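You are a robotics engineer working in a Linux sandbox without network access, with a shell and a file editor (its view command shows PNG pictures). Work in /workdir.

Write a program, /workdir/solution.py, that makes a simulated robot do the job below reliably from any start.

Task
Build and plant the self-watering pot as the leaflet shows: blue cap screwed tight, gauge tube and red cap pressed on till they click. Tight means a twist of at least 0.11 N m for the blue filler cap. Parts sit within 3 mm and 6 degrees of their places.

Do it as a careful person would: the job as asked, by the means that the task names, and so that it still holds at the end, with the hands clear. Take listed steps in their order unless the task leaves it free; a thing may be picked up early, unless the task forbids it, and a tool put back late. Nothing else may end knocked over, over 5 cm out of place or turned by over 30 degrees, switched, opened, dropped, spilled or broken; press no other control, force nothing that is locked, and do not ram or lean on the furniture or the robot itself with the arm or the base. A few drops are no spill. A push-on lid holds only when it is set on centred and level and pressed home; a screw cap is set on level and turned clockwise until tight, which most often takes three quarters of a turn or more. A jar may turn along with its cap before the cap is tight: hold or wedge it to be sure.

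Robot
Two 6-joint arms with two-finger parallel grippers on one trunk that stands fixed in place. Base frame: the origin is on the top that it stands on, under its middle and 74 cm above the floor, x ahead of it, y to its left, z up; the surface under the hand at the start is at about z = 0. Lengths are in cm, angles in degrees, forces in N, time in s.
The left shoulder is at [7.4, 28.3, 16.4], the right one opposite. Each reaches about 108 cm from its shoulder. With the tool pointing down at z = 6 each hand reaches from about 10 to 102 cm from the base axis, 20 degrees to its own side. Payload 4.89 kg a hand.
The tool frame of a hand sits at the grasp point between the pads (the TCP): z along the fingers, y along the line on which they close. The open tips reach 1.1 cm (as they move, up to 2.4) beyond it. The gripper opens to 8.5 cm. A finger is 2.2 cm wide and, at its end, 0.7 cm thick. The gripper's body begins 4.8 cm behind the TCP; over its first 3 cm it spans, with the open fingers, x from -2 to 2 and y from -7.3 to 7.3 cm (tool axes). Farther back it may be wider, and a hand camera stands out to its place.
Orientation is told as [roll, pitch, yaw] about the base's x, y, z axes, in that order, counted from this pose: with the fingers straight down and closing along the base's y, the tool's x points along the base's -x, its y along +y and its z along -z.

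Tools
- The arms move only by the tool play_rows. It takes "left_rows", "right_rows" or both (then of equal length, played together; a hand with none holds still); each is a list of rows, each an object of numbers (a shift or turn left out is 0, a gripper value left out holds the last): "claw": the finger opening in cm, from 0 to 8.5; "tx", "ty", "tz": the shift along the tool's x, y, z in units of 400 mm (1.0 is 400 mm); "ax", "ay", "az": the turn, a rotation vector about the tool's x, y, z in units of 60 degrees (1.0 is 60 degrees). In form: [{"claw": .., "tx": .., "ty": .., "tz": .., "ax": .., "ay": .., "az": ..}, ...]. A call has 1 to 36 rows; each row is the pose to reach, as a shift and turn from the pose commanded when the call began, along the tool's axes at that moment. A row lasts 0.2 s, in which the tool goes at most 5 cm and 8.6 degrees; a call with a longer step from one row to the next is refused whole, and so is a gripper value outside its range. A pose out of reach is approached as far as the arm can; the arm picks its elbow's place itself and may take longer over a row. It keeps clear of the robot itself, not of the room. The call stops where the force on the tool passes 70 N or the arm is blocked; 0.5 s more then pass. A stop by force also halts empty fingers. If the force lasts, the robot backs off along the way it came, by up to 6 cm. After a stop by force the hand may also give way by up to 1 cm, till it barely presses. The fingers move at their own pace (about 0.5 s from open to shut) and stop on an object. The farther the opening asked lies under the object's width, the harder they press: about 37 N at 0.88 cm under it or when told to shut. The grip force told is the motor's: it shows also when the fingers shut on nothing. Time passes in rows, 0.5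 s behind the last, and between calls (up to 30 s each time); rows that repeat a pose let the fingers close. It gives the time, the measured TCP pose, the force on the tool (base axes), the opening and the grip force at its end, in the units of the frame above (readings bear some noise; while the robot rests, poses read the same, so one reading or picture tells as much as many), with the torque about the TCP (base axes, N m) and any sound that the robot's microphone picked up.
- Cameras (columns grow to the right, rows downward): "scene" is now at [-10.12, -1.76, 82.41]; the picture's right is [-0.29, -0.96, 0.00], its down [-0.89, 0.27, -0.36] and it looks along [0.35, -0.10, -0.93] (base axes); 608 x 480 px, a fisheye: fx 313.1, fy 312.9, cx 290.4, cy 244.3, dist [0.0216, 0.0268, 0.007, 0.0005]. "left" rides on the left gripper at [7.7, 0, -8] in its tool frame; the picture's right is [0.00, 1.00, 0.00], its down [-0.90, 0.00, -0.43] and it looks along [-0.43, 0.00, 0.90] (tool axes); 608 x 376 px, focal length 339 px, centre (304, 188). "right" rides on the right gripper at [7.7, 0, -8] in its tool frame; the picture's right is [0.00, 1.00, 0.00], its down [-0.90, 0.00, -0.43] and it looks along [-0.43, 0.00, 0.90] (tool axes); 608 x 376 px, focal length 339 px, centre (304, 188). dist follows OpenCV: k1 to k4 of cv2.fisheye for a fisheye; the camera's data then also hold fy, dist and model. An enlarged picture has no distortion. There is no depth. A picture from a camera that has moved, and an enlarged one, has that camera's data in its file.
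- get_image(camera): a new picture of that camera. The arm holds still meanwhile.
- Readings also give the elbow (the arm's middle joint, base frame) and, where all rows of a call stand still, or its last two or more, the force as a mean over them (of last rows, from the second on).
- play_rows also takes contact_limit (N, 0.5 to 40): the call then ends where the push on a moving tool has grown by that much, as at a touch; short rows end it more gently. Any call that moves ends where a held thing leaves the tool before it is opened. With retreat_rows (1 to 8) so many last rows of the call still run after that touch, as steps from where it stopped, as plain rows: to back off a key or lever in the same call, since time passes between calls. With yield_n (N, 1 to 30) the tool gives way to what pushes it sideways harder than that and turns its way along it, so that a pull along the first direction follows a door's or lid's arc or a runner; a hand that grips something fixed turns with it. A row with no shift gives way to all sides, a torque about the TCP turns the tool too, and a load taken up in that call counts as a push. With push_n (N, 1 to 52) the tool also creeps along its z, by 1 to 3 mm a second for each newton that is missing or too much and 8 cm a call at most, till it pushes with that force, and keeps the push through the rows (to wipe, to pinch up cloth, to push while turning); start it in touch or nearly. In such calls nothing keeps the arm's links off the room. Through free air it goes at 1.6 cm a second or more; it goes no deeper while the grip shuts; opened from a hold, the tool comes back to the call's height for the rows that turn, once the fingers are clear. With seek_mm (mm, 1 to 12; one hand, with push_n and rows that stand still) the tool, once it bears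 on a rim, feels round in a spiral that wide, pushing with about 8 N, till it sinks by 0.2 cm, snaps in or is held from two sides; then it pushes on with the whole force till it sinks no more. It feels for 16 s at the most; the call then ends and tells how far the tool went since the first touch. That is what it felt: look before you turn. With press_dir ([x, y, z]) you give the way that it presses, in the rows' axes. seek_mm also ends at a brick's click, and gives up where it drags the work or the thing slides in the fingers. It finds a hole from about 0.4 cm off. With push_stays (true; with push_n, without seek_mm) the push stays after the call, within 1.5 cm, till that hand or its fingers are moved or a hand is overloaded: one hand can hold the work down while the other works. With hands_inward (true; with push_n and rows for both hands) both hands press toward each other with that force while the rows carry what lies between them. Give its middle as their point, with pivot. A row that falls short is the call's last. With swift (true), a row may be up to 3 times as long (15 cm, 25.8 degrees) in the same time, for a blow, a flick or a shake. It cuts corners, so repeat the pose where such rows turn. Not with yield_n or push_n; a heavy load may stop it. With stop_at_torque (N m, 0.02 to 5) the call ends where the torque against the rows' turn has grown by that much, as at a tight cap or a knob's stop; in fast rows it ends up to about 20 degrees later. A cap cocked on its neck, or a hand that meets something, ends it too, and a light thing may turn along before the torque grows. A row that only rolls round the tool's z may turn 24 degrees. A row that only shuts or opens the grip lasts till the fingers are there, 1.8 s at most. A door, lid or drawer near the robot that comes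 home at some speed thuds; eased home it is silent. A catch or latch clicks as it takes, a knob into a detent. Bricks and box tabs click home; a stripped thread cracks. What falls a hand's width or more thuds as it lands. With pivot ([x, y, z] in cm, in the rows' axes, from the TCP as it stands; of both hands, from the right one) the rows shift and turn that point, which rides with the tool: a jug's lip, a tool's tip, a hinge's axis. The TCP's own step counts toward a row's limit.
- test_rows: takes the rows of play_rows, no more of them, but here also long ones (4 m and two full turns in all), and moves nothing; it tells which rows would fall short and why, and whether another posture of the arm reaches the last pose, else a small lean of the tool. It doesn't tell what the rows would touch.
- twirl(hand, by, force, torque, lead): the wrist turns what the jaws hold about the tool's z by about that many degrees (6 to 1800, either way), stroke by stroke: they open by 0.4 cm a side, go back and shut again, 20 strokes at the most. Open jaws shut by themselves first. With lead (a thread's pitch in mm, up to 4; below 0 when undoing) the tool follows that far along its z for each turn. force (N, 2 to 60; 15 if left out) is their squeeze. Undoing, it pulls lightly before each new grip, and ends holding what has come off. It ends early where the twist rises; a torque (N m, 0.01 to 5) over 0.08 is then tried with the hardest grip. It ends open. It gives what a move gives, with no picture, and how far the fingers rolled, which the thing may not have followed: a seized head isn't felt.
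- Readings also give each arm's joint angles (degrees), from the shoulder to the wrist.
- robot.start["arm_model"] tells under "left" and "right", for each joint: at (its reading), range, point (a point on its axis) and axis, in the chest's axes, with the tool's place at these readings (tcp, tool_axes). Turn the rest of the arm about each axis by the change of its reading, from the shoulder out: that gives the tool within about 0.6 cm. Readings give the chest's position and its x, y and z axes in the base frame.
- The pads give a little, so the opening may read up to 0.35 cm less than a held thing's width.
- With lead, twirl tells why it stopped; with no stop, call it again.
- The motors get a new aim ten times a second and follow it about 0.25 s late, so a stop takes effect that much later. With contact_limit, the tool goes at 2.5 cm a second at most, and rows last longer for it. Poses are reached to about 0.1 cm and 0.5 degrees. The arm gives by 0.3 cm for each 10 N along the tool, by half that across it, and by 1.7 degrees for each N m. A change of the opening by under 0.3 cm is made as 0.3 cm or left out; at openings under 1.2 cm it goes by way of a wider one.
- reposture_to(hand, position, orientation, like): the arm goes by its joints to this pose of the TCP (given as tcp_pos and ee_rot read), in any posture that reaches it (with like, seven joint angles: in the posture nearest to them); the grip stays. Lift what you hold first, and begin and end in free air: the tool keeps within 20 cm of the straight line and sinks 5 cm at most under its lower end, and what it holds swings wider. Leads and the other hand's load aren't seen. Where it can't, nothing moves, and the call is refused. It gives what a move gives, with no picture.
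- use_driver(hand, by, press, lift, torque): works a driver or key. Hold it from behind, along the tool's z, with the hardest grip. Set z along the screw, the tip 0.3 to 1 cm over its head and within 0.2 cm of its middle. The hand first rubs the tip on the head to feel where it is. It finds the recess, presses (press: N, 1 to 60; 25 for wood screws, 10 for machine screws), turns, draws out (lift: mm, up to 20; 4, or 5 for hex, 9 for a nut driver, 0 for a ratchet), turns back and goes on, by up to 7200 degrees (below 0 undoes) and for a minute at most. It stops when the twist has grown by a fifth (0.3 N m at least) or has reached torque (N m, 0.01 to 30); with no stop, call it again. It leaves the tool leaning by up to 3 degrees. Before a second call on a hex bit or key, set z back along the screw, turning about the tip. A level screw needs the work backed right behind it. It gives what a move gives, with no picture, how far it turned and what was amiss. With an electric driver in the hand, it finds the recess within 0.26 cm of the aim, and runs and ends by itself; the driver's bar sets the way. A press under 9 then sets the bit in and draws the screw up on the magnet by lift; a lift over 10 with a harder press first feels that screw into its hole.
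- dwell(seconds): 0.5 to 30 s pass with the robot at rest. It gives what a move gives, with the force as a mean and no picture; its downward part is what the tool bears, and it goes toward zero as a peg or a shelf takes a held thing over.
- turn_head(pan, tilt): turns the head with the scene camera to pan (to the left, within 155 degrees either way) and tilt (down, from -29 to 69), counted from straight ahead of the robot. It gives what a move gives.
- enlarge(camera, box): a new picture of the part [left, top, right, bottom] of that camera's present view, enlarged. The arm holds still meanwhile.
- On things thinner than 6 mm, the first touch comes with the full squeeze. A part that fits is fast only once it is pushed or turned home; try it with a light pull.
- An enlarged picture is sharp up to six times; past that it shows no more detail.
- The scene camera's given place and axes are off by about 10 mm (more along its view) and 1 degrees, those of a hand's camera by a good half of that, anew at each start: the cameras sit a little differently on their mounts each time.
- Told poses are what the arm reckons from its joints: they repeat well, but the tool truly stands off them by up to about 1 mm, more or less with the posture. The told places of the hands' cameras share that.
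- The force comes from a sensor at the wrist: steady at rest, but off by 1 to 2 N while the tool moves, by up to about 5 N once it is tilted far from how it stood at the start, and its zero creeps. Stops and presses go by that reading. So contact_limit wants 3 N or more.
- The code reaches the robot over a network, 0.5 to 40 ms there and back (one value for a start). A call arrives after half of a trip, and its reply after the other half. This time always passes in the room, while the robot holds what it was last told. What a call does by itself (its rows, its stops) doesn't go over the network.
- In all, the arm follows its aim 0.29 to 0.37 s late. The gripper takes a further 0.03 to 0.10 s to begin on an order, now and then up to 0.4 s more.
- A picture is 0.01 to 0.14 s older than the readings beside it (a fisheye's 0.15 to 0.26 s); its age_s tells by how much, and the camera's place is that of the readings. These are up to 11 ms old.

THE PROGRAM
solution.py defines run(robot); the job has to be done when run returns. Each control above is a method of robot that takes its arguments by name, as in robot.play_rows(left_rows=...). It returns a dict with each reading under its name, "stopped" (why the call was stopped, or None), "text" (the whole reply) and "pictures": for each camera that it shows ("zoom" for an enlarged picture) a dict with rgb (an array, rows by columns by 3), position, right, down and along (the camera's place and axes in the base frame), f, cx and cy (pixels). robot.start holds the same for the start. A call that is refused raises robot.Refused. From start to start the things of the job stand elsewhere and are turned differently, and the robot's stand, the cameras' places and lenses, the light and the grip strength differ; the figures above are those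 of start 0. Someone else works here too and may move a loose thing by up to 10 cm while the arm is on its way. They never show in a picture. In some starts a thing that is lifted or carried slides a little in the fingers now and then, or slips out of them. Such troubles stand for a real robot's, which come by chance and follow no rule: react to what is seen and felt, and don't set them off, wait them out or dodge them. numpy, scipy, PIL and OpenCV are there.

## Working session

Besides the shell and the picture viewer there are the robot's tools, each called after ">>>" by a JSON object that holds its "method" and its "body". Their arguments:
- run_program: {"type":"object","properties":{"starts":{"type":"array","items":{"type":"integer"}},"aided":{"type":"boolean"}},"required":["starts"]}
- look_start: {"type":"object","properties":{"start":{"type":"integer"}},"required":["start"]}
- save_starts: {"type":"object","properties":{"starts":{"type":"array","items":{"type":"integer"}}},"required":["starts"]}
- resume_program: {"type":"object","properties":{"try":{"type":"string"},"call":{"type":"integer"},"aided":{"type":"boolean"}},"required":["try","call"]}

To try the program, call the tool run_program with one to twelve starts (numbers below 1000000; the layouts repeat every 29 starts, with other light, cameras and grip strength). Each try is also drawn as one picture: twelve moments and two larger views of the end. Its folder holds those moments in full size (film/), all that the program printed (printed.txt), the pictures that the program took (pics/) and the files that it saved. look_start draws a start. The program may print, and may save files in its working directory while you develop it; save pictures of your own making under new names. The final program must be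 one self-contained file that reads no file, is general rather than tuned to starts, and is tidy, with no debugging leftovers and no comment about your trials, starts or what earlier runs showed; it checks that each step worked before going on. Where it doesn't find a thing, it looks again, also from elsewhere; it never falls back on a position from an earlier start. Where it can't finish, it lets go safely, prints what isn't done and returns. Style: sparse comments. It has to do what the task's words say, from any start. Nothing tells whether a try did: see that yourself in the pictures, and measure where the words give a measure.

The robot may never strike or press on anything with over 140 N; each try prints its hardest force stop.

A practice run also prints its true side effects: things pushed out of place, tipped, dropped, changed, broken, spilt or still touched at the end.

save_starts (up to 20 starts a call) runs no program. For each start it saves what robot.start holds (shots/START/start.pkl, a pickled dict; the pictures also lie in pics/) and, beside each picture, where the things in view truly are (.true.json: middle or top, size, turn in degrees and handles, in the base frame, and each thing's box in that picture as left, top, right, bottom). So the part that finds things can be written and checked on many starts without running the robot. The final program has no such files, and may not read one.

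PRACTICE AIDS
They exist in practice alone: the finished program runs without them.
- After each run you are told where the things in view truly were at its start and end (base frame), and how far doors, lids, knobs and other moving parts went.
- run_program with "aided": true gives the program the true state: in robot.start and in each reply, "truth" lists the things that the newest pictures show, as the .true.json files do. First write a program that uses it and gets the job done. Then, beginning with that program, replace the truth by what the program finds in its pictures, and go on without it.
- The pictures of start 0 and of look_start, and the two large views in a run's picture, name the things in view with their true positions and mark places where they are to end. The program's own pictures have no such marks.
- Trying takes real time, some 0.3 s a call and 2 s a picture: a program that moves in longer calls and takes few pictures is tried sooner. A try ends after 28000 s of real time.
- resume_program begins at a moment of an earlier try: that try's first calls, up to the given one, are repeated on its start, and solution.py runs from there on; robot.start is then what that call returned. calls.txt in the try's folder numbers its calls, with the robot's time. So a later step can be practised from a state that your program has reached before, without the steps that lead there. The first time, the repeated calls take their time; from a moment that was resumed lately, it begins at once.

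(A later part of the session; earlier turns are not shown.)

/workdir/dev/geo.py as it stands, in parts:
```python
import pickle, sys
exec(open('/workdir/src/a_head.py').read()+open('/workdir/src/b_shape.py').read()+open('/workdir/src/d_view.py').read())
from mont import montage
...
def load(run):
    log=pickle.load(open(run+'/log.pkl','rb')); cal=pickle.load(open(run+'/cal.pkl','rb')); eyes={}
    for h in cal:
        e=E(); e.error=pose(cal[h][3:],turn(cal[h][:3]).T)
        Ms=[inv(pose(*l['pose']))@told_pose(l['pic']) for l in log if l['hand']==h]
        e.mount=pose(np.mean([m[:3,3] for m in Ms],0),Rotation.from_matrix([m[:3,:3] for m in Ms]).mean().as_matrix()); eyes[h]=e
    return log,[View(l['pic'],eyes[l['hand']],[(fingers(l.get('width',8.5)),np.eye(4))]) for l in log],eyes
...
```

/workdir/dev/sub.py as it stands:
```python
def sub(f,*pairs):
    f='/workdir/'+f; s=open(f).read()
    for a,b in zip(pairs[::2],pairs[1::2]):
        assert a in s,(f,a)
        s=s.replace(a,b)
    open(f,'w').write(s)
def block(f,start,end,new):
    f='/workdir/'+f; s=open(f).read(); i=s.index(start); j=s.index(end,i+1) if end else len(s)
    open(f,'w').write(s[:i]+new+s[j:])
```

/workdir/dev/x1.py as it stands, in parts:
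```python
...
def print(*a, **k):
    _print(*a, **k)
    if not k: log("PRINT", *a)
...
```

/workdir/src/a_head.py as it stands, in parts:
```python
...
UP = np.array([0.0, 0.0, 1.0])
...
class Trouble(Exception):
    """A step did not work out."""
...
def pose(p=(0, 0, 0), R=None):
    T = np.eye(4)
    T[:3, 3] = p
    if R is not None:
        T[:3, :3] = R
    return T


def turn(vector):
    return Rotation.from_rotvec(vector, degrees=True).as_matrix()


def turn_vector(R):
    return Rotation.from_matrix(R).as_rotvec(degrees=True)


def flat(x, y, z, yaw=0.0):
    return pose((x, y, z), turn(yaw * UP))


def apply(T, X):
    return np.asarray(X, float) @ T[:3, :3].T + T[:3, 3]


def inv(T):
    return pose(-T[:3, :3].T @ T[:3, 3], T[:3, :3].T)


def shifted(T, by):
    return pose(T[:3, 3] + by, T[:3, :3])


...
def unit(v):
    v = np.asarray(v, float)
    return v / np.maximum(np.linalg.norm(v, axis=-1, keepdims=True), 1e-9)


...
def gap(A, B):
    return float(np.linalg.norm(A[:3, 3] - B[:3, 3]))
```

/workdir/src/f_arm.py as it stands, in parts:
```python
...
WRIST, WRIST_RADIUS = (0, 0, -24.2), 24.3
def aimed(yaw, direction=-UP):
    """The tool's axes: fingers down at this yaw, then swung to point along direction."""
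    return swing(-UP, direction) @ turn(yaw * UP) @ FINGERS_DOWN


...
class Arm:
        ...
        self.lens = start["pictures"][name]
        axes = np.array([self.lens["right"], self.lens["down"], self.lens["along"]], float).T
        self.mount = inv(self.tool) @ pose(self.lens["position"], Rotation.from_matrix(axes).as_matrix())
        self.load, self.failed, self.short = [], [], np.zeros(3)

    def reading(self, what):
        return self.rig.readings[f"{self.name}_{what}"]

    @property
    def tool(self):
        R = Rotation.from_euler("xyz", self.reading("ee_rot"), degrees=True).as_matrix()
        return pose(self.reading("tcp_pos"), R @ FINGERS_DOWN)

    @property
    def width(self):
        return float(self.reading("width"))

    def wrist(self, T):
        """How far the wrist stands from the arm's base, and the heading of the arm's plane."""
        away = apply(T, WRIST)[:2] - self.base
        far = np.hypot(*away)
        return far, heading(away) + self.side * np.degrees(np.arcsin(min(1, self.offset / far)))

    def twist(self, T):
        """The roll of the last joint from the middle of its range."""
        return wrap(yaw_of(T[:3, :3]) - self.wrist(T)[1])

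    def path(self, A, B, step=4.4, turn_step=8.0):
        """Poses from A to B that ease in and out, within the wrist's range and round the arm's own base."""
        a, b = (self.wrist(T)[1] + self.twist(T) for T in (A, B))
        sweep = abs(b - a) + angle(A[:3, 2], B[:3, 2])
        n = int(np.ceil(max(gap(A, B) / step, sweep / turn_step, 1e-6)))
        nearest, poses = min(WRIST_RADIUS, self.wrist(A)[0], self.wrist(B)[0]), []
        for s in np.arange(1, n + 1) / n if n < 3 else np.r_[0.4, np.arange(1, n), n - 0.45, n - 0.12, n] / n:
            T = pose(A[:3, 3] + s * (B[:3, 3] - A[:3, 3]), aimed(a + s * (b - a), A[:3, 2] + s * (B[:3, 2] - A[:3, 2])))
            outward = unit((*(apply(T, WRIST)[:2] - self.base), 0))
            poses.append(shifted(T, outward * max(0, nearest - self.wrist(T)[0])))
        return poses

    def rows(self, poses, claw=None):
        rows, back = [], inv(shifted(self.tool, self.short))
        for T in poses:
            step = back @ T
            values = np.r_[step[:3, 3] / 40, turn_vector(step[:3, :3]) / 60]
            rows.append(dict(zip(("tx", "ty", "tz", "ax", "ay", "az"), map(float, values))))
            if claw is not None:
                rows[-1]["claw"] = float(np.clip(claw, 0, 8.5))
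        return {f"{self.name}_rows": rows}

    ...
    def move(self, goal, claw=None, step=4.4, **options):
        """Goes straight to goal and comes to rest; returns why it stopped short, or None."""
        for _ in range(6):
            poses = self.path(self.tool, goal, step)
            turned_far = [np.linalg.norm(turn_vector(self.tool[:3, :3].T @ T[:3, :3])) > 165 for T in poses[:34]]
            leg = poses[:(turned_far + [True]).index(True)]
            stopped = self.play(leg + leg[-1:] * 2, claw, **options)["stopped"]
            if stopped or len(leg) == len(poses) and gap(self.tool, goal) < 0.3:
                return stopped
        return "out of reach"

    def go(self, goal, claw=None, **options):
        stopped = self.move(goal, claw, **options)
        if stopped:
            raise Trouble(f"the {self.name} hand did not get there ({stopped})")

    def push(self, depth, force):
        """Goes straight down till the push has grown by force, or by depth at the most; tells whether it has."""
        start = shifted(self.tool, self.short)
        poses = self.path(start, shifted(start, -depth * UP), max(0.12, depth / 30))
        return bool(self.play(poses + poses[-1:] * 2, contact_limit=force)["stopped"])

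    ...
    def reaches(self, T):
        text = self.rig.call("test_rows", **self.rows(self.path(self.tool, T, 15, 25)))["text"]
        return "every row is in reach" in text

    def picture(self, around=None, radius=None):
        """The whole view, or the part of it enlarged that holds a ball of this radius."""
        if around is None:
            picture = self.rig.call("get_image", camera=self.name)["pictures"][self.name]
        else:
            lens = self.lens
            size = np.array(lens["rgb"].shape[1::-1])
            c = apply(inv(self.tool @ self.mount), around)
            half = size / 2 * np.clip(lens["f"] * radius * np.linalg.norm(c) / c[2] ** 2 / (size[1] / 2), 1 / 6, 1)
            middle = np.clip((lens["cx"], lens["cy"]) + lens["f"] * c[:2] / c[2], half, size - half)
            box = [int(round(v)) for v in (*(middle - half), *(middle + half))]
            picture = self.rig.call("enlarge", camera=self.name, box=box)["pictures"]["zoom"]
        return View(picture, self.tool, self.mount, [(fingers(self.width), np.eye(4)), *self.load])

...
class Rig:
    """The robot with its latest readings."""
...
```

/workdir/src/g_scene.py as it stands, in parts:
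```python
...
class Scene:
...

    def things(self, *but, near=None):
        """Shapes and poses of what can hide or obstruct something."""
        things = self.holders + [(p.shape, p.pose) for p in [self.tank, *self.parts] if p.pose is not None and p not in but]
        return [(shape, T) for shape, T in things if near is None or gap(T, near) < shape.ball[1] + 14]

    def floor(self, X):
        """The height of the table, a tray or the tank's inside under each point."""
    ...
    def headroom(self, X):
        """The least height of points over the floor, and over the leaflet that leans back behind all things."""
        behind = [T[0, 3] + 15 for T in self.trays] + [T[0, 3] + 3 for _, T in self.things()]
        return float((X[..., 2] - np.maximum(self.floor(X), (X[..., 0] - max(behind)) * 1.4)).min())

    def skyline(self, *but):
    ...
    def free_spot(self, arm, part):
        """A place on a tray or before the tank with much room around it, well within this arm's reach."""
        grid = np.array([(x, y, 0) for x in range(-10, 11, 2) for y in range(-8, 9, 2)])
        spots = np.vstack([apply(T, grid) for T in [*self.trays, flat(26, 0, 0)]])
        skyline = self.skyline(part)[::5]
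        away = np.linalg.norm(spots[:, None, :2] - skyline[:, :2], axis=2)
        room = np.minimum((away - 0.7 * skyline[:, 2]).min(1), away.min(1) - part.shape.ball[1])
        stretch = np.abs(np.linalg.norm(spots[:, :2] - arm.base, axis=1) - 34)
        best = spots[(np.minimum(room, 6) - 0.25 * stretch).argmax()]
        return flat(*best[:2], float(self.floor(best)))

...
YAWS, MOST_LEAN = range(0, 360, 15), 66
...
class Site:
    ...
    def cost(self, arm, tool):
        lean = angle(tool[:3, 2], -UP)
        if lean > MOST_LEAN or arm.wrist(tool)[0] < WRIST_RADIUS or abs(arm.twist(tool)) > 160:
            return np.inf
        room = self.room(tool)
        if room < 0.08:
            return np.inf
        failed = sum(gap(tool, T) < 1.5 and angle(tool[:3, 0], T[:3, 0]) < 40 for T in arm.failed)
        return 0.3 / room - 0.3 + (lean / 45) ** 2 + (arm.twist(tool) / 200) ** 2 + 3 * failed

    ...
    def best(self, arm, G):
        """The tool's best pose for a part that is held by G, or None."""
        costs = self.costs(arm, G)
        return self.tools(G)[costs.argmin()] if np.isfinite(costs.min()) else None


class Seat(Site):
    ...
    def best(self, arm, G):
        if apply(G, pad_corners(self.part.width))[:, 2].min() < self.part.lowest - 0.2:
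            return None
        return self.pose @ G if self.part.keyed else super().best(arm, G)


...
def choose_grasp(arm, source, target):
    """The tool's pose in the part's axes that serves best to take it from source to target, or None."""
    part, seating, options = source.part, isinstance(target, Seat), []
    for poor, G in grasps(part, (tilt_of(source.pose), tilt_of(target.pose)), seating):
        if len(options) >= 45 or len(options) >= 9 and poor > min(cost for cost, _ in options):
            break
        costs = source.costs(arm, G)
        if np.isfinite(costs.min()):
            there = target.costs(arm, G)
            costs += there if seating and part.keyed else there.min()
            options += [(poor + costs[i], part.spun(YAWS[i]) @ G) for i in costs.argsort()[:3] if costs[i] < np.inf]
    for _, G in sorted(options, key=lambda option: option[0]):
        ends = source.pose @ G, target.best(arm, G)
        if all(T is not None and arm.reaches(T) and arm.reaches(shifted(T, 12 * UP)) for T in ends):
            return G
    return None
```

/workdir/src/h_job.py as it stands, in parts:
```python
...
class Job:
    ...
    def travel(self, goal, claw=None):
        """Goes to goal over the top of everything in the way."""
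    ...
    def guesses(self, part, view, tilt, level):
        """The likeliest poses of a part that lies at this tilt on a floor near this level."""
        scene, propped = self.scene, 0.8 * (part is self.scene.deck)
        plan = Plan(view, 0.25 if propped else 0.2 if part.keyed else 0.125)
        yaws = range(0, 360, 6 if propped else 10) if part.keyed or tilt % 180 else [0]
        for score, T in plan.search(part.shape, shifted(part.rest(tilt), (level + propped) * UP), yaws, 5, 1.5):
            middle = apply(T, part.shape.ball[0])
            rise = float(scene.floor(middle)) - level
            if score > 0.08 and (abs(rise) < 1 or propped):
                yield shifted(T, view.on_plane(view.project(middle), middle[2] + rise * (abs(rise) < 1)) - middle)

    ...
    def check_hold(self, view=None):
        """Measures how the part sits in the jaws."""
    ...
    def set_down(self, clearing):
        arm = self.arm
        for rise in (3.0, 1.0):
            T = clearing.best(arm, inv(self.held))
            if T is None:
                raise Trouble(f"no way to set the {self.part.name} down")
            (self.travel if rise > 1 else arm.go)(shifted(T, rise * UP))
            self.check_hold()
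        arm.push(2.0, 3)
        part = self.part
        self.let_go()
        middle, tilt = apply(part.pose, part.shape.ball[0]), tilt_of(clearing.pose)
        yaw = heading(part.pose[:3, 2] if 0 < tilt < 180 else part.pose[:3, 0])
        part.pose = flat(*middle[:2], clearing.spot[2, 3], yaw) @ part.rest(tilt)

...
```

```bash
cd /workdir && python3 - <<'E'
exec(open('/workdir/dev/sub.py').read())
block('src/f_arm.py','    def path(self','    def rows(self','''    def path(self, A, B, step=4.4, turn_step=8.0):
        """Poses from A to B that ease in and out, within the wrist's range and round the arm's own base."""
        a, b = (self.wrist(T)[1] + self.twist(T) for T in (A, B))
        nearest = min(WRIST_RADIUS, self.wrist(A)[0], self.wrist(B)[0])

        def at(s):
            T = pose(A[:3, 3] + s * (B[:3, 3] - A[:3, 3]), aimed(a + s * (b - a), A[:3, 2] + s * (B[:3, 2] - A[:3, 2])))
            outward = unit((*(apply(T, WRIST)[:2] - self.base), 0))
            return shifted(T, outward * max(0, nearest - self.wrist(T)[0]))

        shares = np.linspace(0, 1, 25)
        poses = [at(s) for s in shares]
        rows = np.cumsum([0] + [max(gap(P, Q) / step, twist_gap(P, Q) / turn_step, 1e-6) for P, Q in zip(poses, poses[1:])])
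        n = int(np.ceil(rows[-1]))
        marks = np.arange(1, n + 1) if n < 3 else np.r_[0.4, np.arange(1, n), n - 0.45, n - 0.12, n]
        return [at(s) for s in np.interp(marks / n * rows[-1], rows, shares)]

''')
sub('src/f_arm.py','twist_gap','turn_gap','[np.linalg.norm(turn_vector(self.tool[:3, :3].T @ T[:3, :3])) > 165 for T in poses[:34]]','[turn_gap(self.tool, T) > 165 for T in poses[:34]]')
open('src/a_head.py','a').write('''

def turn_gap(A, B):
    return float(np.linalg.norm(turn_vector(A[:3, :3].T @ B[:3, :3])))
''')
sub('src/g_scene.py',
'''        """The least height of points over the floor, and over the leaflet that leans back behind all things."""
        behind = [T[0, 3] + 15 for T in self.trays] + [T[0, 3] + 3 for _, T in self.things()]
        return float((X[..., 2] - np.maximum(self.floor(X), (X[..., 0] - max(behind)) * 1.4)).min())
''','''        """The least height of points over the floor and over the leaflet, which leans back."""
        return float((X[..., 2] - np.maximum(self.floor(X), (X[..., 0] - self.back) * 1.4)).min())
''',
'''    def things(self, *but, near=None):''','''    @property
    def back(self):
        """Where the leaflet's foot stands, just behind the trays."""
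        return max([T[0, 3] + 15.5 for T in self.trays], default=45)

    def things(self, *but, near=None):''',
'''"""A place on a tray or before the tank with much''','''"""A place on a tray with much''',
'''for T in [*self.trays, flat(26, 0, 0)]])''','''for T in self.trays or [flat(32, 28 * arm.side, 0)]])''',
'''if lean > MOST_LEAN or''','''if lean > MOST_LEAN + 4 or''',
'''        """The tool's best pose for a part that is held by G, or None."""
        costs = self.costs(arm, G)
        return self.tools(G)[costs.argmin()] if np.isfinite(costs.min()) else None
''','''        """The tool's best pose for a part that is held by G, or None."""
        tools, costs = self.tools(G), self.costs(arm, G)
        return next((tools[i] for i in costs.argsort()[:6] if costs[i] < np.inf and arm.works_at(tools[i])), None)
''',
'''        return self.pose @ G if self.part.keyed else super().best(arm, G)
''','''        if self.part.keyed:
            return self.pose @ G if arm.works_at(self.pose @ G) else None
        return super().best(arm, G)
''',
'''        ends = source.pose @ G, target.best(arm, G)
        if all(T is not None and arm.reaches(T) and arm.reaches(shifted(T, 12 * UP)) for T in ends):
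''','''        if arm.works_at(source.pose @ G) and target.best(arm, G) is not None:
''')
sub('src/f_arm.py','''    def picture(self, around''','''    def works_at(self, T):
        return self.reaches(T) and self.reaches(shifted(T, 12 * UP))

    def picture(self, around''')
sub('src/h_job.py','''        for rise in (3.0, 1.0):
            T = clearing.best(arm, inv(self.held))
            if T is None:
                raise Trouble(f"no way to set the {self.part.name} down")
            (self.travel if rise > 1 else arm.go)(shifted(T, rise * UP))
            self.check_hold()
        arm.push(2.0, 3)
''','''        clearing.pose = shifted(clearing.pose, 0.6 * UP)
        T = clearing.best(arm, inv(self.held))
        if T is None:
            raise Trouble(f"no way to set the {self.part.name} down")
        goal = T @ self.held
        self.travel(shifted(T, 2 * UP))
        self.check_hold()
        arm.go(goal @ inv(self.held))
        arm.push(1.6, 3)
''',
'''            if score > 0.08 and (abs(rise) < 1 or propped):''','''            if score > 0.08 and (abs(rise) < 1 or propped) and middle[0] < scene.back:''')
E
dev/build.sh dev/trace.py dev/x1.py; cat dev/x1.py; python3 - <<'E'
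exec(open('/workdir/dev/lib.py').read())
import time
class R: pass
import pickle
st=pickle.load(open('/workdir/shots/0/start.pkl','rb'))
r=R(); r.start=st
rig=Rig(r); arm=rig.arms[1]
rg=np.random.default_rng(0); worst=0; ws=0
t=time.time()
for i in range(200):
    def rnd():
        d=turn(rg.uniform(0,360)*UP)@turn((0,rg.uniform(0,70),0))@-UP
        return pose((rg.uniform(20,45),rg.uniform(-45,30),10),aimed(rg.uniform(-180,180),d))
    A,B=rnd(),rnd(); P=[A]+arm.path(A,B)
    worst=max(worst,max(turn_gap(p,q) for p,q in zip(P,P[1:]))); ws=max(ws,max(gap(p,q) for p,q in zip(P,P[1:])))
print(worst,ws,(time.time()-t)/200)
E
```

```text
1520 solution.py

_print = print
def print(*a, **k):
    _print(*a, **k)
    if not k: log("PRINT", *a)
_lower = Job.lower
def _l(self):
    try: _lower(self)
    finally:
        if self.part: log("rest", self.part.name, "%.2f" % self.height())
Job.lower = _l
_install = Job.install
def _i(self, part):
    log("==", part.name); _install(self, part)
Job.install = _i
8.03525363476114 4.346124478592861 0.00523510217666626
```

>>> {"method": "run_program", "body": {"starts": [10,11,12,13,14,15,16,17,18,19,20,21]}}

```text
start 10: the program ran to its end; ended at 617 s after 393 calls; force stops 0; side effects: none; picture: runs/019_start10/film.png
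truly, at the start (base frame, cm): pot tank middle [35.5, -5.3, 2.8], turned -38.0 degrees; grey deck middle [39.2, 31.1, 2.0], turned 167.0 degrees; green strainer middle [28.2, -33.0, 2.1], turned 163.0 degrees; black inner pot middle [41.0, -26.0, 2.6], turned -90.0 degrees; baby alocasia middle [40.3, -36.0, 4.5], turned -90.0 degrees; blue filler cap middle [34.5, -26.4, 1.6], turned 104.0 degrees; self-watering pot leaflet middle [60.7, -6.2, 13.3], turned -89.0 degrees; tube plug middle [54.3, -62.0, 0.7], turned 90.0 degrees; tube plug middle [54.3, -63.9, 0.7], turned 90.0 degrees; blue planter tray middle [35.0, 27.0, 0.8], turned -90.0 degrees; teal planter tray middle [35.0, -31.0, 0.8], turned -90.0 degrees
truly, at the end (base frame, cm): pot tank middle [35.5, -5.3, 2.8], turned -38.0 degrees; clay wick middle [32.4, -2.9, 2.2], turned -173.0 degrees; yellow float middle [38.8, -4.3, 4.6], turned -142.0 degrees; grey deck middle [35.6, -5.3, 5.5], turned -38.0 degrees; black inner pot middle [32.4, -2.9, 5.3], turned -67.0 degrees; baby alocasia middle [32.6, -2.6, 7.7], turned -37.0 degrees; blue filler cap middle [38.5, -10.0, 6.4], turned 114.0 degrees; clear gauge tube middle [38.9, -4.3, 7.6], turned -112.0 degrees; red gauge cap middle [38.9, -4.3, 10.0], turned 124.0 degrees
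The pot is built and planted.

start 11: the program ran to its end; ended at 618 s after 391 calls; force stops 0; side effects: none; picture: runs/019_start11/film.png
truly, at the start (base frame, cm): pot tank middle [36.2, 2.4, 2.8], turned -141.0 degrees; grey deck middle [39.4, 31.2, 2.0], turned -46.0 degrees; green strainer middle [27.8, -17.5, 1.7], turned -105.0 degrees; black inner pot middle [41.0, -26.0, 2.6], turned -90.0 degrees; baby alocasia middle [40.3, -36.0, 4.5], turned -90.0 degrees; blue filler cap middle [33.2, -40.0, 1.6], turned -151.0 degrees; red gauge cap middle [25.3, -38.4, 1.1], turned 25.0 degrees; self-watering pot leaflet middle [61.2, 2.4, 13.3], turned -88.0 degrees; blue planter tray middle [35.0, 27.0, 0.8], turned -90.0 degrees; teal planter tray middle [35.0, -31.0, 0.8], turned -90.0 degrees
truly, at the end (base frame, cm): pot tank middle [36.2, 2.4, 2.8], turned -141.0 degrees; clay wick middle [39.3, 4.8, 2.2], turned -157.0 degrees; yellow float middle [36.4, -1.1, 4.6], turned -141.0 degrees; grey deck middle [36.1, 2.3, 5.5], turned -142.0 degrees; black inner pot middle [39.2, 4.7, 5.3], turned -51.0 degrees; baby alocasia middle [39.5, 4.6, 7.7], turned -141.0 degrees; blue filler cap middle [30.8, 0.6, 6.4], turned 11.0 degrees; clear gauge tube middle [36.3, -1.2, 7.6], turned -111.0 degrees; red gauge cap middle [36.3, -1.2, 10.0], turned -176.0 degrees
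strainer: the strainer is not where it was
The pot is built and planted.

start 12: the program ran to its end; ended at 596 s after 378 calls; force stops 0; side effects: none; picture: runs/019_start12/film.png
truly, at the start (base frame, cm): pot tank middle [31.8, 0.0, 2.8], turned 57.0 degrees; yellow float middle [28.0, 32.0, 4.2], turned -90.0 degrees; grey deck middle [44.4, 36.9, 2.2], turned -175.0 degrees; green strainer middle [23.1, -34.8, 2.1], turned -166.0 degrees; black inner pot middle [41.0, -21.0, 2.6], turned -90.0 degrees; baby alocasia middle [40.3, -31.0, 4.5], turned -90.0 degrees; blue filler cap middle [29.9, -43.2, 1.2], turned -113.0 degrees; clear gauge tube middle [28.0, 25.5, 2.9], turned -90.0 degrees; red gauge cap middle [34.3, -19.9, 1.1], turned 83.0 degrees; self-watering pot leaflet middle [60.9, 3.2, 13.3], turned -91.0 degrees; teal planter tray middle [35.0, -26.0, 0.8], turned -90.0 degrees; blue planter tray middle [35.0, 32.0, 0.8], turned -90.0 degrees
truly, at the end (base frame, cm): pot tank middle [31.8, 0.0, 2.8], turned 57.0 degrees; clay wick middle [29.7, -3.4, 2.2], turned -153.0 degrees; yellow float middle [30.5, 3.1, 4.6], turned 174.0 degrees; grey deck middle [31.8, 0.0, 5.5], turned 57.0 degrees; black inner pot middle [29.6, -3.3, 5.3], turned -62.0 degrees; baby alocasia middle [29.4, -3.1, 7.7], turned 57.0 degrees; blue filler cap middle [36.4, 3.3, 6.4], turned 34.0 degrees; clear gauge tube middle [30.6, 3.2, 7.6], turned -122.0 degrees; red gauge cap middle [30.6, 3.2, 10.0], turned 114.0 degrees
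The pot is built and planted.

start 13: the program ran to its end; ended at 601 s after 393 calls; force stops 0; side effects: none; picture: runs/019_start13/film.png
truly, at the start (base frame, cm): pot tank middle [38.1, 6.7, 2.8], turned 61.0 degrees; grey deck middle [50.0, 35.3, 2.2], turned -1.0 degrees; green strainer middle [24.6, -9.8, 1.7], turned -41.0 degrees; black inner pot middle [41.0, -21.0, 2.6], turned -90.0 degrees; baby alocasia middle [40.3, -31.0, 4.5], turned -90.0 degrees; blue filler cap middle [34.2, -23.9, 1.6], turned 161.0 degrees; clear gauge tube middle [28.0, 25.5, 2.9], turned -90.0 degrees; red gauge cap middle [26.2, -16.4, 1.1], turned 33.0 degrees; self-watering pot leaflet middle [60.7, 1.5, 13.3], turned -90.0 degrees; teal planter tray middle [35.0, -26.0, 0.8], turned -90.0 degrees; blue planter tray middle [35.0, 32.0, 0.8], turned -90.0 degrees
truly, at the end (base frame, cm): pot tank middle [38.1, 6.7, 2.8], turned 61.0 degrees; clay wick middle [36.2, 3.2, 2.2], turned -149.0 degrees; yellow float middle [36.7, 9.8, 4.6], turned -107.0 degrees; grey deck middle [38.2, 6.8, 5.5], turned 61.0 degrees; black inner pot middle [36.2, 3.3, 5.3], turned -59.0 degrees; baby alocasia middle [35.9, 3.5, 7.7], turned 60.0 degrees; blue filler cap middle [42.5, 10.3, 6.4], turned -135.0 degrees; clear gauge tube middle [36.7, 9.9, 7.6], turned -119.0 degrees; red gauge cap middle [36.7, 9.9, 10.0], turned -25.0 degrees
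The pot is built and planted.

start 14: the program ran to its end; ended at 622 s after 406 calls; force stops 0; side effects: none; picture: runs/019_start14/film.png
truly, at the start (base frame, cm): pot tank middle [34.7, 4.3, 2.8], turned -18.0 degrees; grey deck middle [44.4, 35.8, 2.2], turned -156.0 degrees; green strainer middle [32.8, -18.4, 2.1], turned -38.0 degrees; black inner pot middle [41.0, -21.0, 2.6], turned -90.0 degrees; baby alocasia middle [40.3, -31.0, 4.5], turned -90.0 degrees; blue filler cap middle [23.5, -36.7, 1.6], turned -104.0 degrees; clear gauge tube middle [28.0, 25.5, 2.9], turned -90.0 degrees; red gauge cap middle [30.5, -9.2, 0.7], turned -73.0 degrees; self-watering pot leaflet middle [61.1, 0.8, 13.3], turned -91.0 degrees; blue planter tray middle [35.0, 32.0, 0.8], turned -90.0 degrees; teal planter tray middle [35.0, -26.0, 0.8], turned -90.0 degrees
truly, at the end (base frame, cm): pot tank middle [34.7, 4.3, 2.8], turned -18.0 degrees; clay wick middle [30.9, 5.4, 2.2], turned -153.0 degrees; yellow float middle [37.5, 6.3, 4.6], turned -141.0 degrees; grey deck middle [34.7, 4.2, 5.5], turned -18.0 degrees; black inner pot middle [30.9, 5.3, 5.3], turned -63.0 degrees; baby alocasia middle [30.9, 5.5, 7.7], turned -18.0 degrees; blue filler cap middle [39.0, 0.7, 6.4], turned 44.0 degrees; clear gauge tube middle [37.5, 6.2, 7.6], turned -107.0 degrees; red gauge cap middle [37.5, 6.2, 10.0], turned -17.0 degrees
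strainer: the strainer is not where it was
The pot is built and planted.

start 15: the program ran to its end; ended at 613 s after 384 calls; force stops 0; side effects: none; picture: runs/019_start15/film.png
truly, at the start (base frame, cm): pot tank middle [38.6, -1.4, 2.8], turned 120.0 degrees; yellow float middle [28.0, 32.0, 4.2], turned -90.0 degrees; grey deck middle [38.0, 23.0, 2.2], turned 107.0 degrees; green strainer middle [30.2, -16.1, 2.1], turned -80.0 degrees; black inner pot middle [41.0, -21.0, 2.6], turned -90.0 degrees; baby alocasia middle [40.3, -31.0, 4.5], turned -90.0 degrees; blue filler cap middle [25.8, -8.6, 1.2], turned 130.0 degrees; clear gauge tube middle [28.0, 25.5, 2.9], turned -90.0 degrees; red gauge cap middle [31.0, -30.9, 1.1], turned -108.0 degrees; self-watering pot leaflet middle [60.8, 0.6, 13.3], turned -90.0 degrees; teal planter tray middle [35.0, -26.0, 0.8], turned -90.0 degrees; blue planter tray middle [35.0, 32.0, 0.8], turned -90.0 degrees
truly, at the end (base frame, cm): pot tank middle [38.6, -1.4, 2.8], turned 120.0 degrees; clay wick middle [40.7, -4.9, 2.2], turned -180.0 degrees; yellow float middle [35.2, -1.1, 4.6], turned -158.0 degrees; grey deck middle [38.6, -1.5, 5.5], turned 120.0 degrees; black inner pot middle [40.7, -4.9, 5.3], turned -89.0 degrees; baby alocasia middle [40.3, -5.1, 7.7], turned 120.0 degrees; blue filler cap middle [37.7, 4.0, 6.4], turned 132.0 degrees; clear gauge tube middle [35.2, -1.2, 7.6], turned -119.0 degrees; red gauge cap middle [35.2, -1.2, 10.0], turned -16.0 degrees
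The pot is built and planted.

start 16: the program ran to its end; ended at 594 s after 385 calls; force stops 0; side effects: none; picture: runs/019_start16/film.png
truly, at the start (base frame, cm): pot tank middle [29.8, 0.4, 2.8], turned 7.0 degrees; yellow float middle [28.0, 32.0, 4.2], turned -90.0 degrees; grey deck middle [47.5, 34.4, 2.2], turned -58.0 degrees; green strainer middle [34.3, -16.4, 2.1], turned 81.0 degrees; black inner pot middle [41.0, -21.0, 2.6], turned -90.0 degrees; baby alocasia middle [40.3, -31.0, 4.5], turned -90.0 degrees; blue filler cap middle [29.6, -44.8, 1.2], turned 14.0 degrees; clear gauge tube middle [28.0, 25.5, 2.9], turned -90.0 degrees; red gauge cap middle [26.3, -10.4, 0.7], turned 21.0 degrees; self-watering pot leaflet middle [60.5, 3.0, 13.3], turned -90.0 degrees; teal planter tray middle [35.0, -26.0, 0.8], turned -90.0 degrees; blue planter tray middle [35.0, 32.0, 0.8], turned -90.0 degrees
truly, at the end (base frame, cm): pot tank middle [29.9, 0.4, 2.8], turned 7.0 degrees; clay wick middle [25.9, -0.1, 2.2], turned -173.0 degrees; yellow float middle [31.6, 3.4, 4.6], turned -131.0 degrees; grey deck middle [29.9, 0.4, 5.5], turned 7.0 degrees; black inner pot middle [26.0, 0.0, 5.3], turned -82.0 degrees; baby alocasia middle [26.0, 0.3, 7.7], turned 7.0 degrees; blue filler cap middle [35.3, -0.9, 6.4], turned 127.0 degrees; clear gauge tube middle [31.6, 3.5, 7.6], turned -143.0 degrees; red gauge cap middle [31.6, 3.5, 10.0], turned 14.0 degrees
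The pot is built and planted.

start 17: the program ran to its end; ended at 100 s after 44 calls; force stops 0; side effects: none; picture: runs/019_start17/film.png
truly, at the start (base frame, cm): pot tank middle [24.7, 0.4, 2.8], turned 96.0 degrees; grey deck middle [42.6, 33.4, 2.2], turned 177.0 degrees; black inner pot middle [36.0, -21.0, 2.6], turned -90.0 degrees; baby alocasia middle [35.3, -31.0, 4.5], turned -90.0 degrees; blue filler cap middle [28.2, -15.3, 1.6], turned -137.0 degrees; red gauge cap middle [29.9, -25.1, 1.1], turned 9.0 degrees; self-watering pot leaflet middle [56.4, 3.5, 13.3], turned -91.0 degrees; teal planter tray middle [30.0, -26.0, 0.8], turned -90.0 degrees; blue planter tray middle [29.7, 30.7, 0.8], turned -89.0 degrees; tube plug middle [49.3, -57.0, 0.7], turned 90.0 degrees
truly, at the end (base frame, cm): pot tank middle [24.7, 0.4, 2.8], turned 96.0 degrees; clay wick middle [22.5, 36.6, 1.8], turned -89.0 degrees; yellow float middle [22.7, 30.6, 4.2], turned -89.0 degrees; grey deck middle [42.6, 33.4, 2.2], turned 177.0 degrees; green strainer middle [20.0, -44.8, 1.7], turned 150.0 degrees; black inner pot middle [36.0, -21.0, 2.6], turned -90.0 degrees; baby alocasia middle [35.3, -31.0, 4.5], turned -90.0 degrees; blue filler cap middle [28.2, -15.3, 1.6], turned -137.0 degrees; clear gauge tube middle [22.9, 24.1, 2.9], turned -89.0 degrees; red gauge cap middle [29.9, -25.1, 1.1], turned 9.0 degrees
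Giving up: the tank was not found.
Not done: wick, float, deck, strainer, blue cap, gauge tube, red cap, inner pot, plant.

start 18: the program ran to its end; ended at 602 s after 380 calls; force stops 0; side effects: none; picture: runs/019_start18/film.png
truly, at the start (base frame, cm): pot tank middle [37.6, 5.6, 2.8], turned -3.0 degrees; grey deck middle [40.1, 26.3, 2.1], turned -90.0 degrees; green strainer middle [33.5, -9.3, 1.7], turned -93.0 degrees; black inner pot middle [41.0, -21.0, 2.6], turned -90.0 degrees; baby alocasia middle [40.3, -31.0, 4.5], turned -90.0 degrees; blue filler cap middle [31.8, -15.6, 1.6], turned 99.0 degrees; red gauge cap middle [23.0, -34.1, 1.1], turned 75.0 degrees; self-watering pot leaflet middle [61.3, 0.0, 13.3], turned -88.0 degrees; blue planter tray middle [34.8, 31.7, 0.8], turned -91.0 degrees; teal planter tray middle [35.0, -26.0, 0.8], turned -90.0 degrees
truly, at the end (base frame, cm): pot tank middle [37.6, 5.6, 2.8], turned -3.0 degrees; clay wick middle [33.7, 5.8, 2.2], turned -169.0 degrees; yellow float middle [39.8, 8.3, 4.6], turned -126.0 degrees; grey deck middle [37.7, 5.7, 5.5], turned -4.0 degrees; black inner pot middle [33.7, 5.9, 5.3], turned -48.0 degrees; baby alocasia middle [33.6, 6.2, 7.7], turned -3.0 degrees; blue filler cap middle [42.7, 3.3, 6.4], turned 53.0 degrees; clear gauge tube middle [39.9, 8.3, 7.6], turned -107.0 degrees; red gauge cap middle [39.9, 8.3, 10.0], turned 87.0 degrees
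The pot is built and planted.

start 19: the program ran to its end; ended at 571 s after 362 calls; force stops 0; side effects: none; picture: runs/019_start19/film.png
truly, at the start (base frame, cm): pot tank middle [34.4, -1.7, 2.8], turned 168.0 degrees; grey deck middle [43.0, 38.8, 2.3], turned 169.0 degrees; green strainer middle [29.1, -11.7, 1.7], turned 126.0 degrees; black inner pot middle [41.0, -21.0, 2.6], turned -90.0 degrees; baby alocasia middle [40.3, -31.0, 4.5], turned -90.0 degrees; blue filler cap middle [31.2, -26.9, 1.6], turned 59.0 degrees; clear gauge tube middle [28.0, 25.5, 2.9], turned -90.0 degrees; red gauge cap middle [26.0, -45.6, 0.7], turned -75.0 degrees; blue planter tray middle [35.0, 32.0, 0.8], turned -90.0 degrees; self-watering pot leaflet middle [61.1, 1.4, 13.3], turned -89.0 degrees; teal planter tray middle [35.0, -26.0, 0.8], turned -90.0 degrees; tube plug middle [54.3, -57.0, 0.7], turned 90.0 degrees
truly, at the end (base frame, cm): pot tank middle [34.4, -1.7, 2.8], turned 168.0 degrees; clay wick middle [38.3, -2.6, 2.2], turned -162.0 degrees; yellow float middle [31.8, -4.1, 4.6], turned -150.0 degrees; grey deck middle [34.4, -1.7, 5.5], turned 167.0 degrees; black inner pot middle [38.3, -2.6, 5.3], turned -72.0 degrees; baby alocasia middle [38.2, -2.9, 7.7], turned 167.0 degrees; blue filler cap middle [29.8, 1.4, 6.4], turned 94.0 degrees; clear gauge tube middle [31.8, -4.0, 7.6], turned -117.0 degrees; red gauge cap middle [31.8, -4.0, 10.0], turned -12.0 degrees
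The pot is built and planted.

start 20: the program ran to its end; ended at 591 s after 375 calls; force stops 0; side effects: none; picture: runs/019_start20/film.png
truly, at the start (base frame, cm): pot tank middle [39.7, 0.2, 2.8], turned 131.0 degrees; grey deck middle [39.9, 29.0, 2.1], turned 41.0 degrees; green strainer middle [30.6, -32.9, 2.1], turned 98.0 degrees; black inner pot middle [40.3, -21.1, 2.6], turned -92.0 degrees; baby alocasia middle [39.2, -31.1, 4.5], turned -92.0 degrees; blue filler cap middle [26.9, -8.7, 1.2], turned 103.0 degrees; red gauge cap middle [26.2, -25.0, 1.1], turned 9.0 degrees; self-watering pot leaflet middle [60.5, 3.0, 13.3], turned -90.0 degrees; blue planter tray middle [35.0, 32.0, 0.8], turned -90.0 degrees; teal planter tray middle [34.1, -25.9, 0.8], turned -92.0 degrees
truly, at the end (base frame, cm): pot tank middle [39.7, 0.2, 2.8], turned 131.0 degrees; clay wick middle [42.3, -2.8, 2.2], turned -154.0 degrees; yellow float middle [36.2, -0.1, 4.6], turned -172.0 degrees; grey deck middle [39.7, 0.3, 5.5], turned 131.0 degrees; black inner pot middle [42.3, -2.7, 5.3], turned -96.0 degrees; baby alocasia middle [42.0, -2.9, 7.7], turned 132.0 degrees; blue filler cap middle [37.8, 5.5, 6.4], turned 85.0 degrees; clear gauge tube middle [36.2, 0.0, 7.6], turned -108.0 degrees; red gauge cap middle [36.2, 0.0, 10.0], turned -27.0 degrees
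The pot is built and planted.

start 21: the program ran to its end; ended at 606 s after 396 calls; force stops 0; side effects: none; picture: runs/019_start21/film.png
truly, at the start (base frame, cm): pot tank middle [27.3, 7.8, 2.8], turned 149.0 degrees; yellow float middle [23.0, 32.0, 4.2], turned -90.0 degrees; grey deck middle [33.2, 35.4, 1.9], turned -178.0 degrees; black inner pot middle [36.0, -21.0, 2.6], turned -90.0 degrees; baby alocasia middle [35.3, -31.0, 4.5], turned -90.0 degrees; blue filler cap middle [20.8, -31.8, 1.6], turned 88.0 degrees; clear gauge tube middle [23.0, 25.5, 2.9], turned -90.0 degrees; red gauge cap middle [29.7, -42.1, 0.7], turned -143.0 degrees; self-watering pot leaflet middle [55.8, 4.5, 13.3], turned -91.0 degrees; teal planter tray middle [30.0, -26.0, 0.8], turned -90.0 degrees; blue planter tray middle [30.0, 32.0, 0.8], turned -90.0 degrees
truly, at the end (base frame, cm): pot tank middle [27.3, 7.8, 2.8], turned 149.0 degrees; yellow float middle [24.2, 6.5, 4.6], turned -124.0 degrees; grey deck middle [27.3, 7.8, 5.5], turned 148.0 degrees; black inner pot middle [30.7, 5.7, 5.3], turned -61.0 degrees; baby alocasia middle [30.5, 5.4, 7.7], turned 149.0 degrees; blue filler cap middle [23.9, 12.2, 6.4], turned -107.0 degrees; clear gauge tube middle [24.1, 6.5, 7.6], turned -106.0 degrees; red gauge cap middle [24.1, 6.5, 10.0], turned -53.0 degrees
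The pot is built and planted.
```

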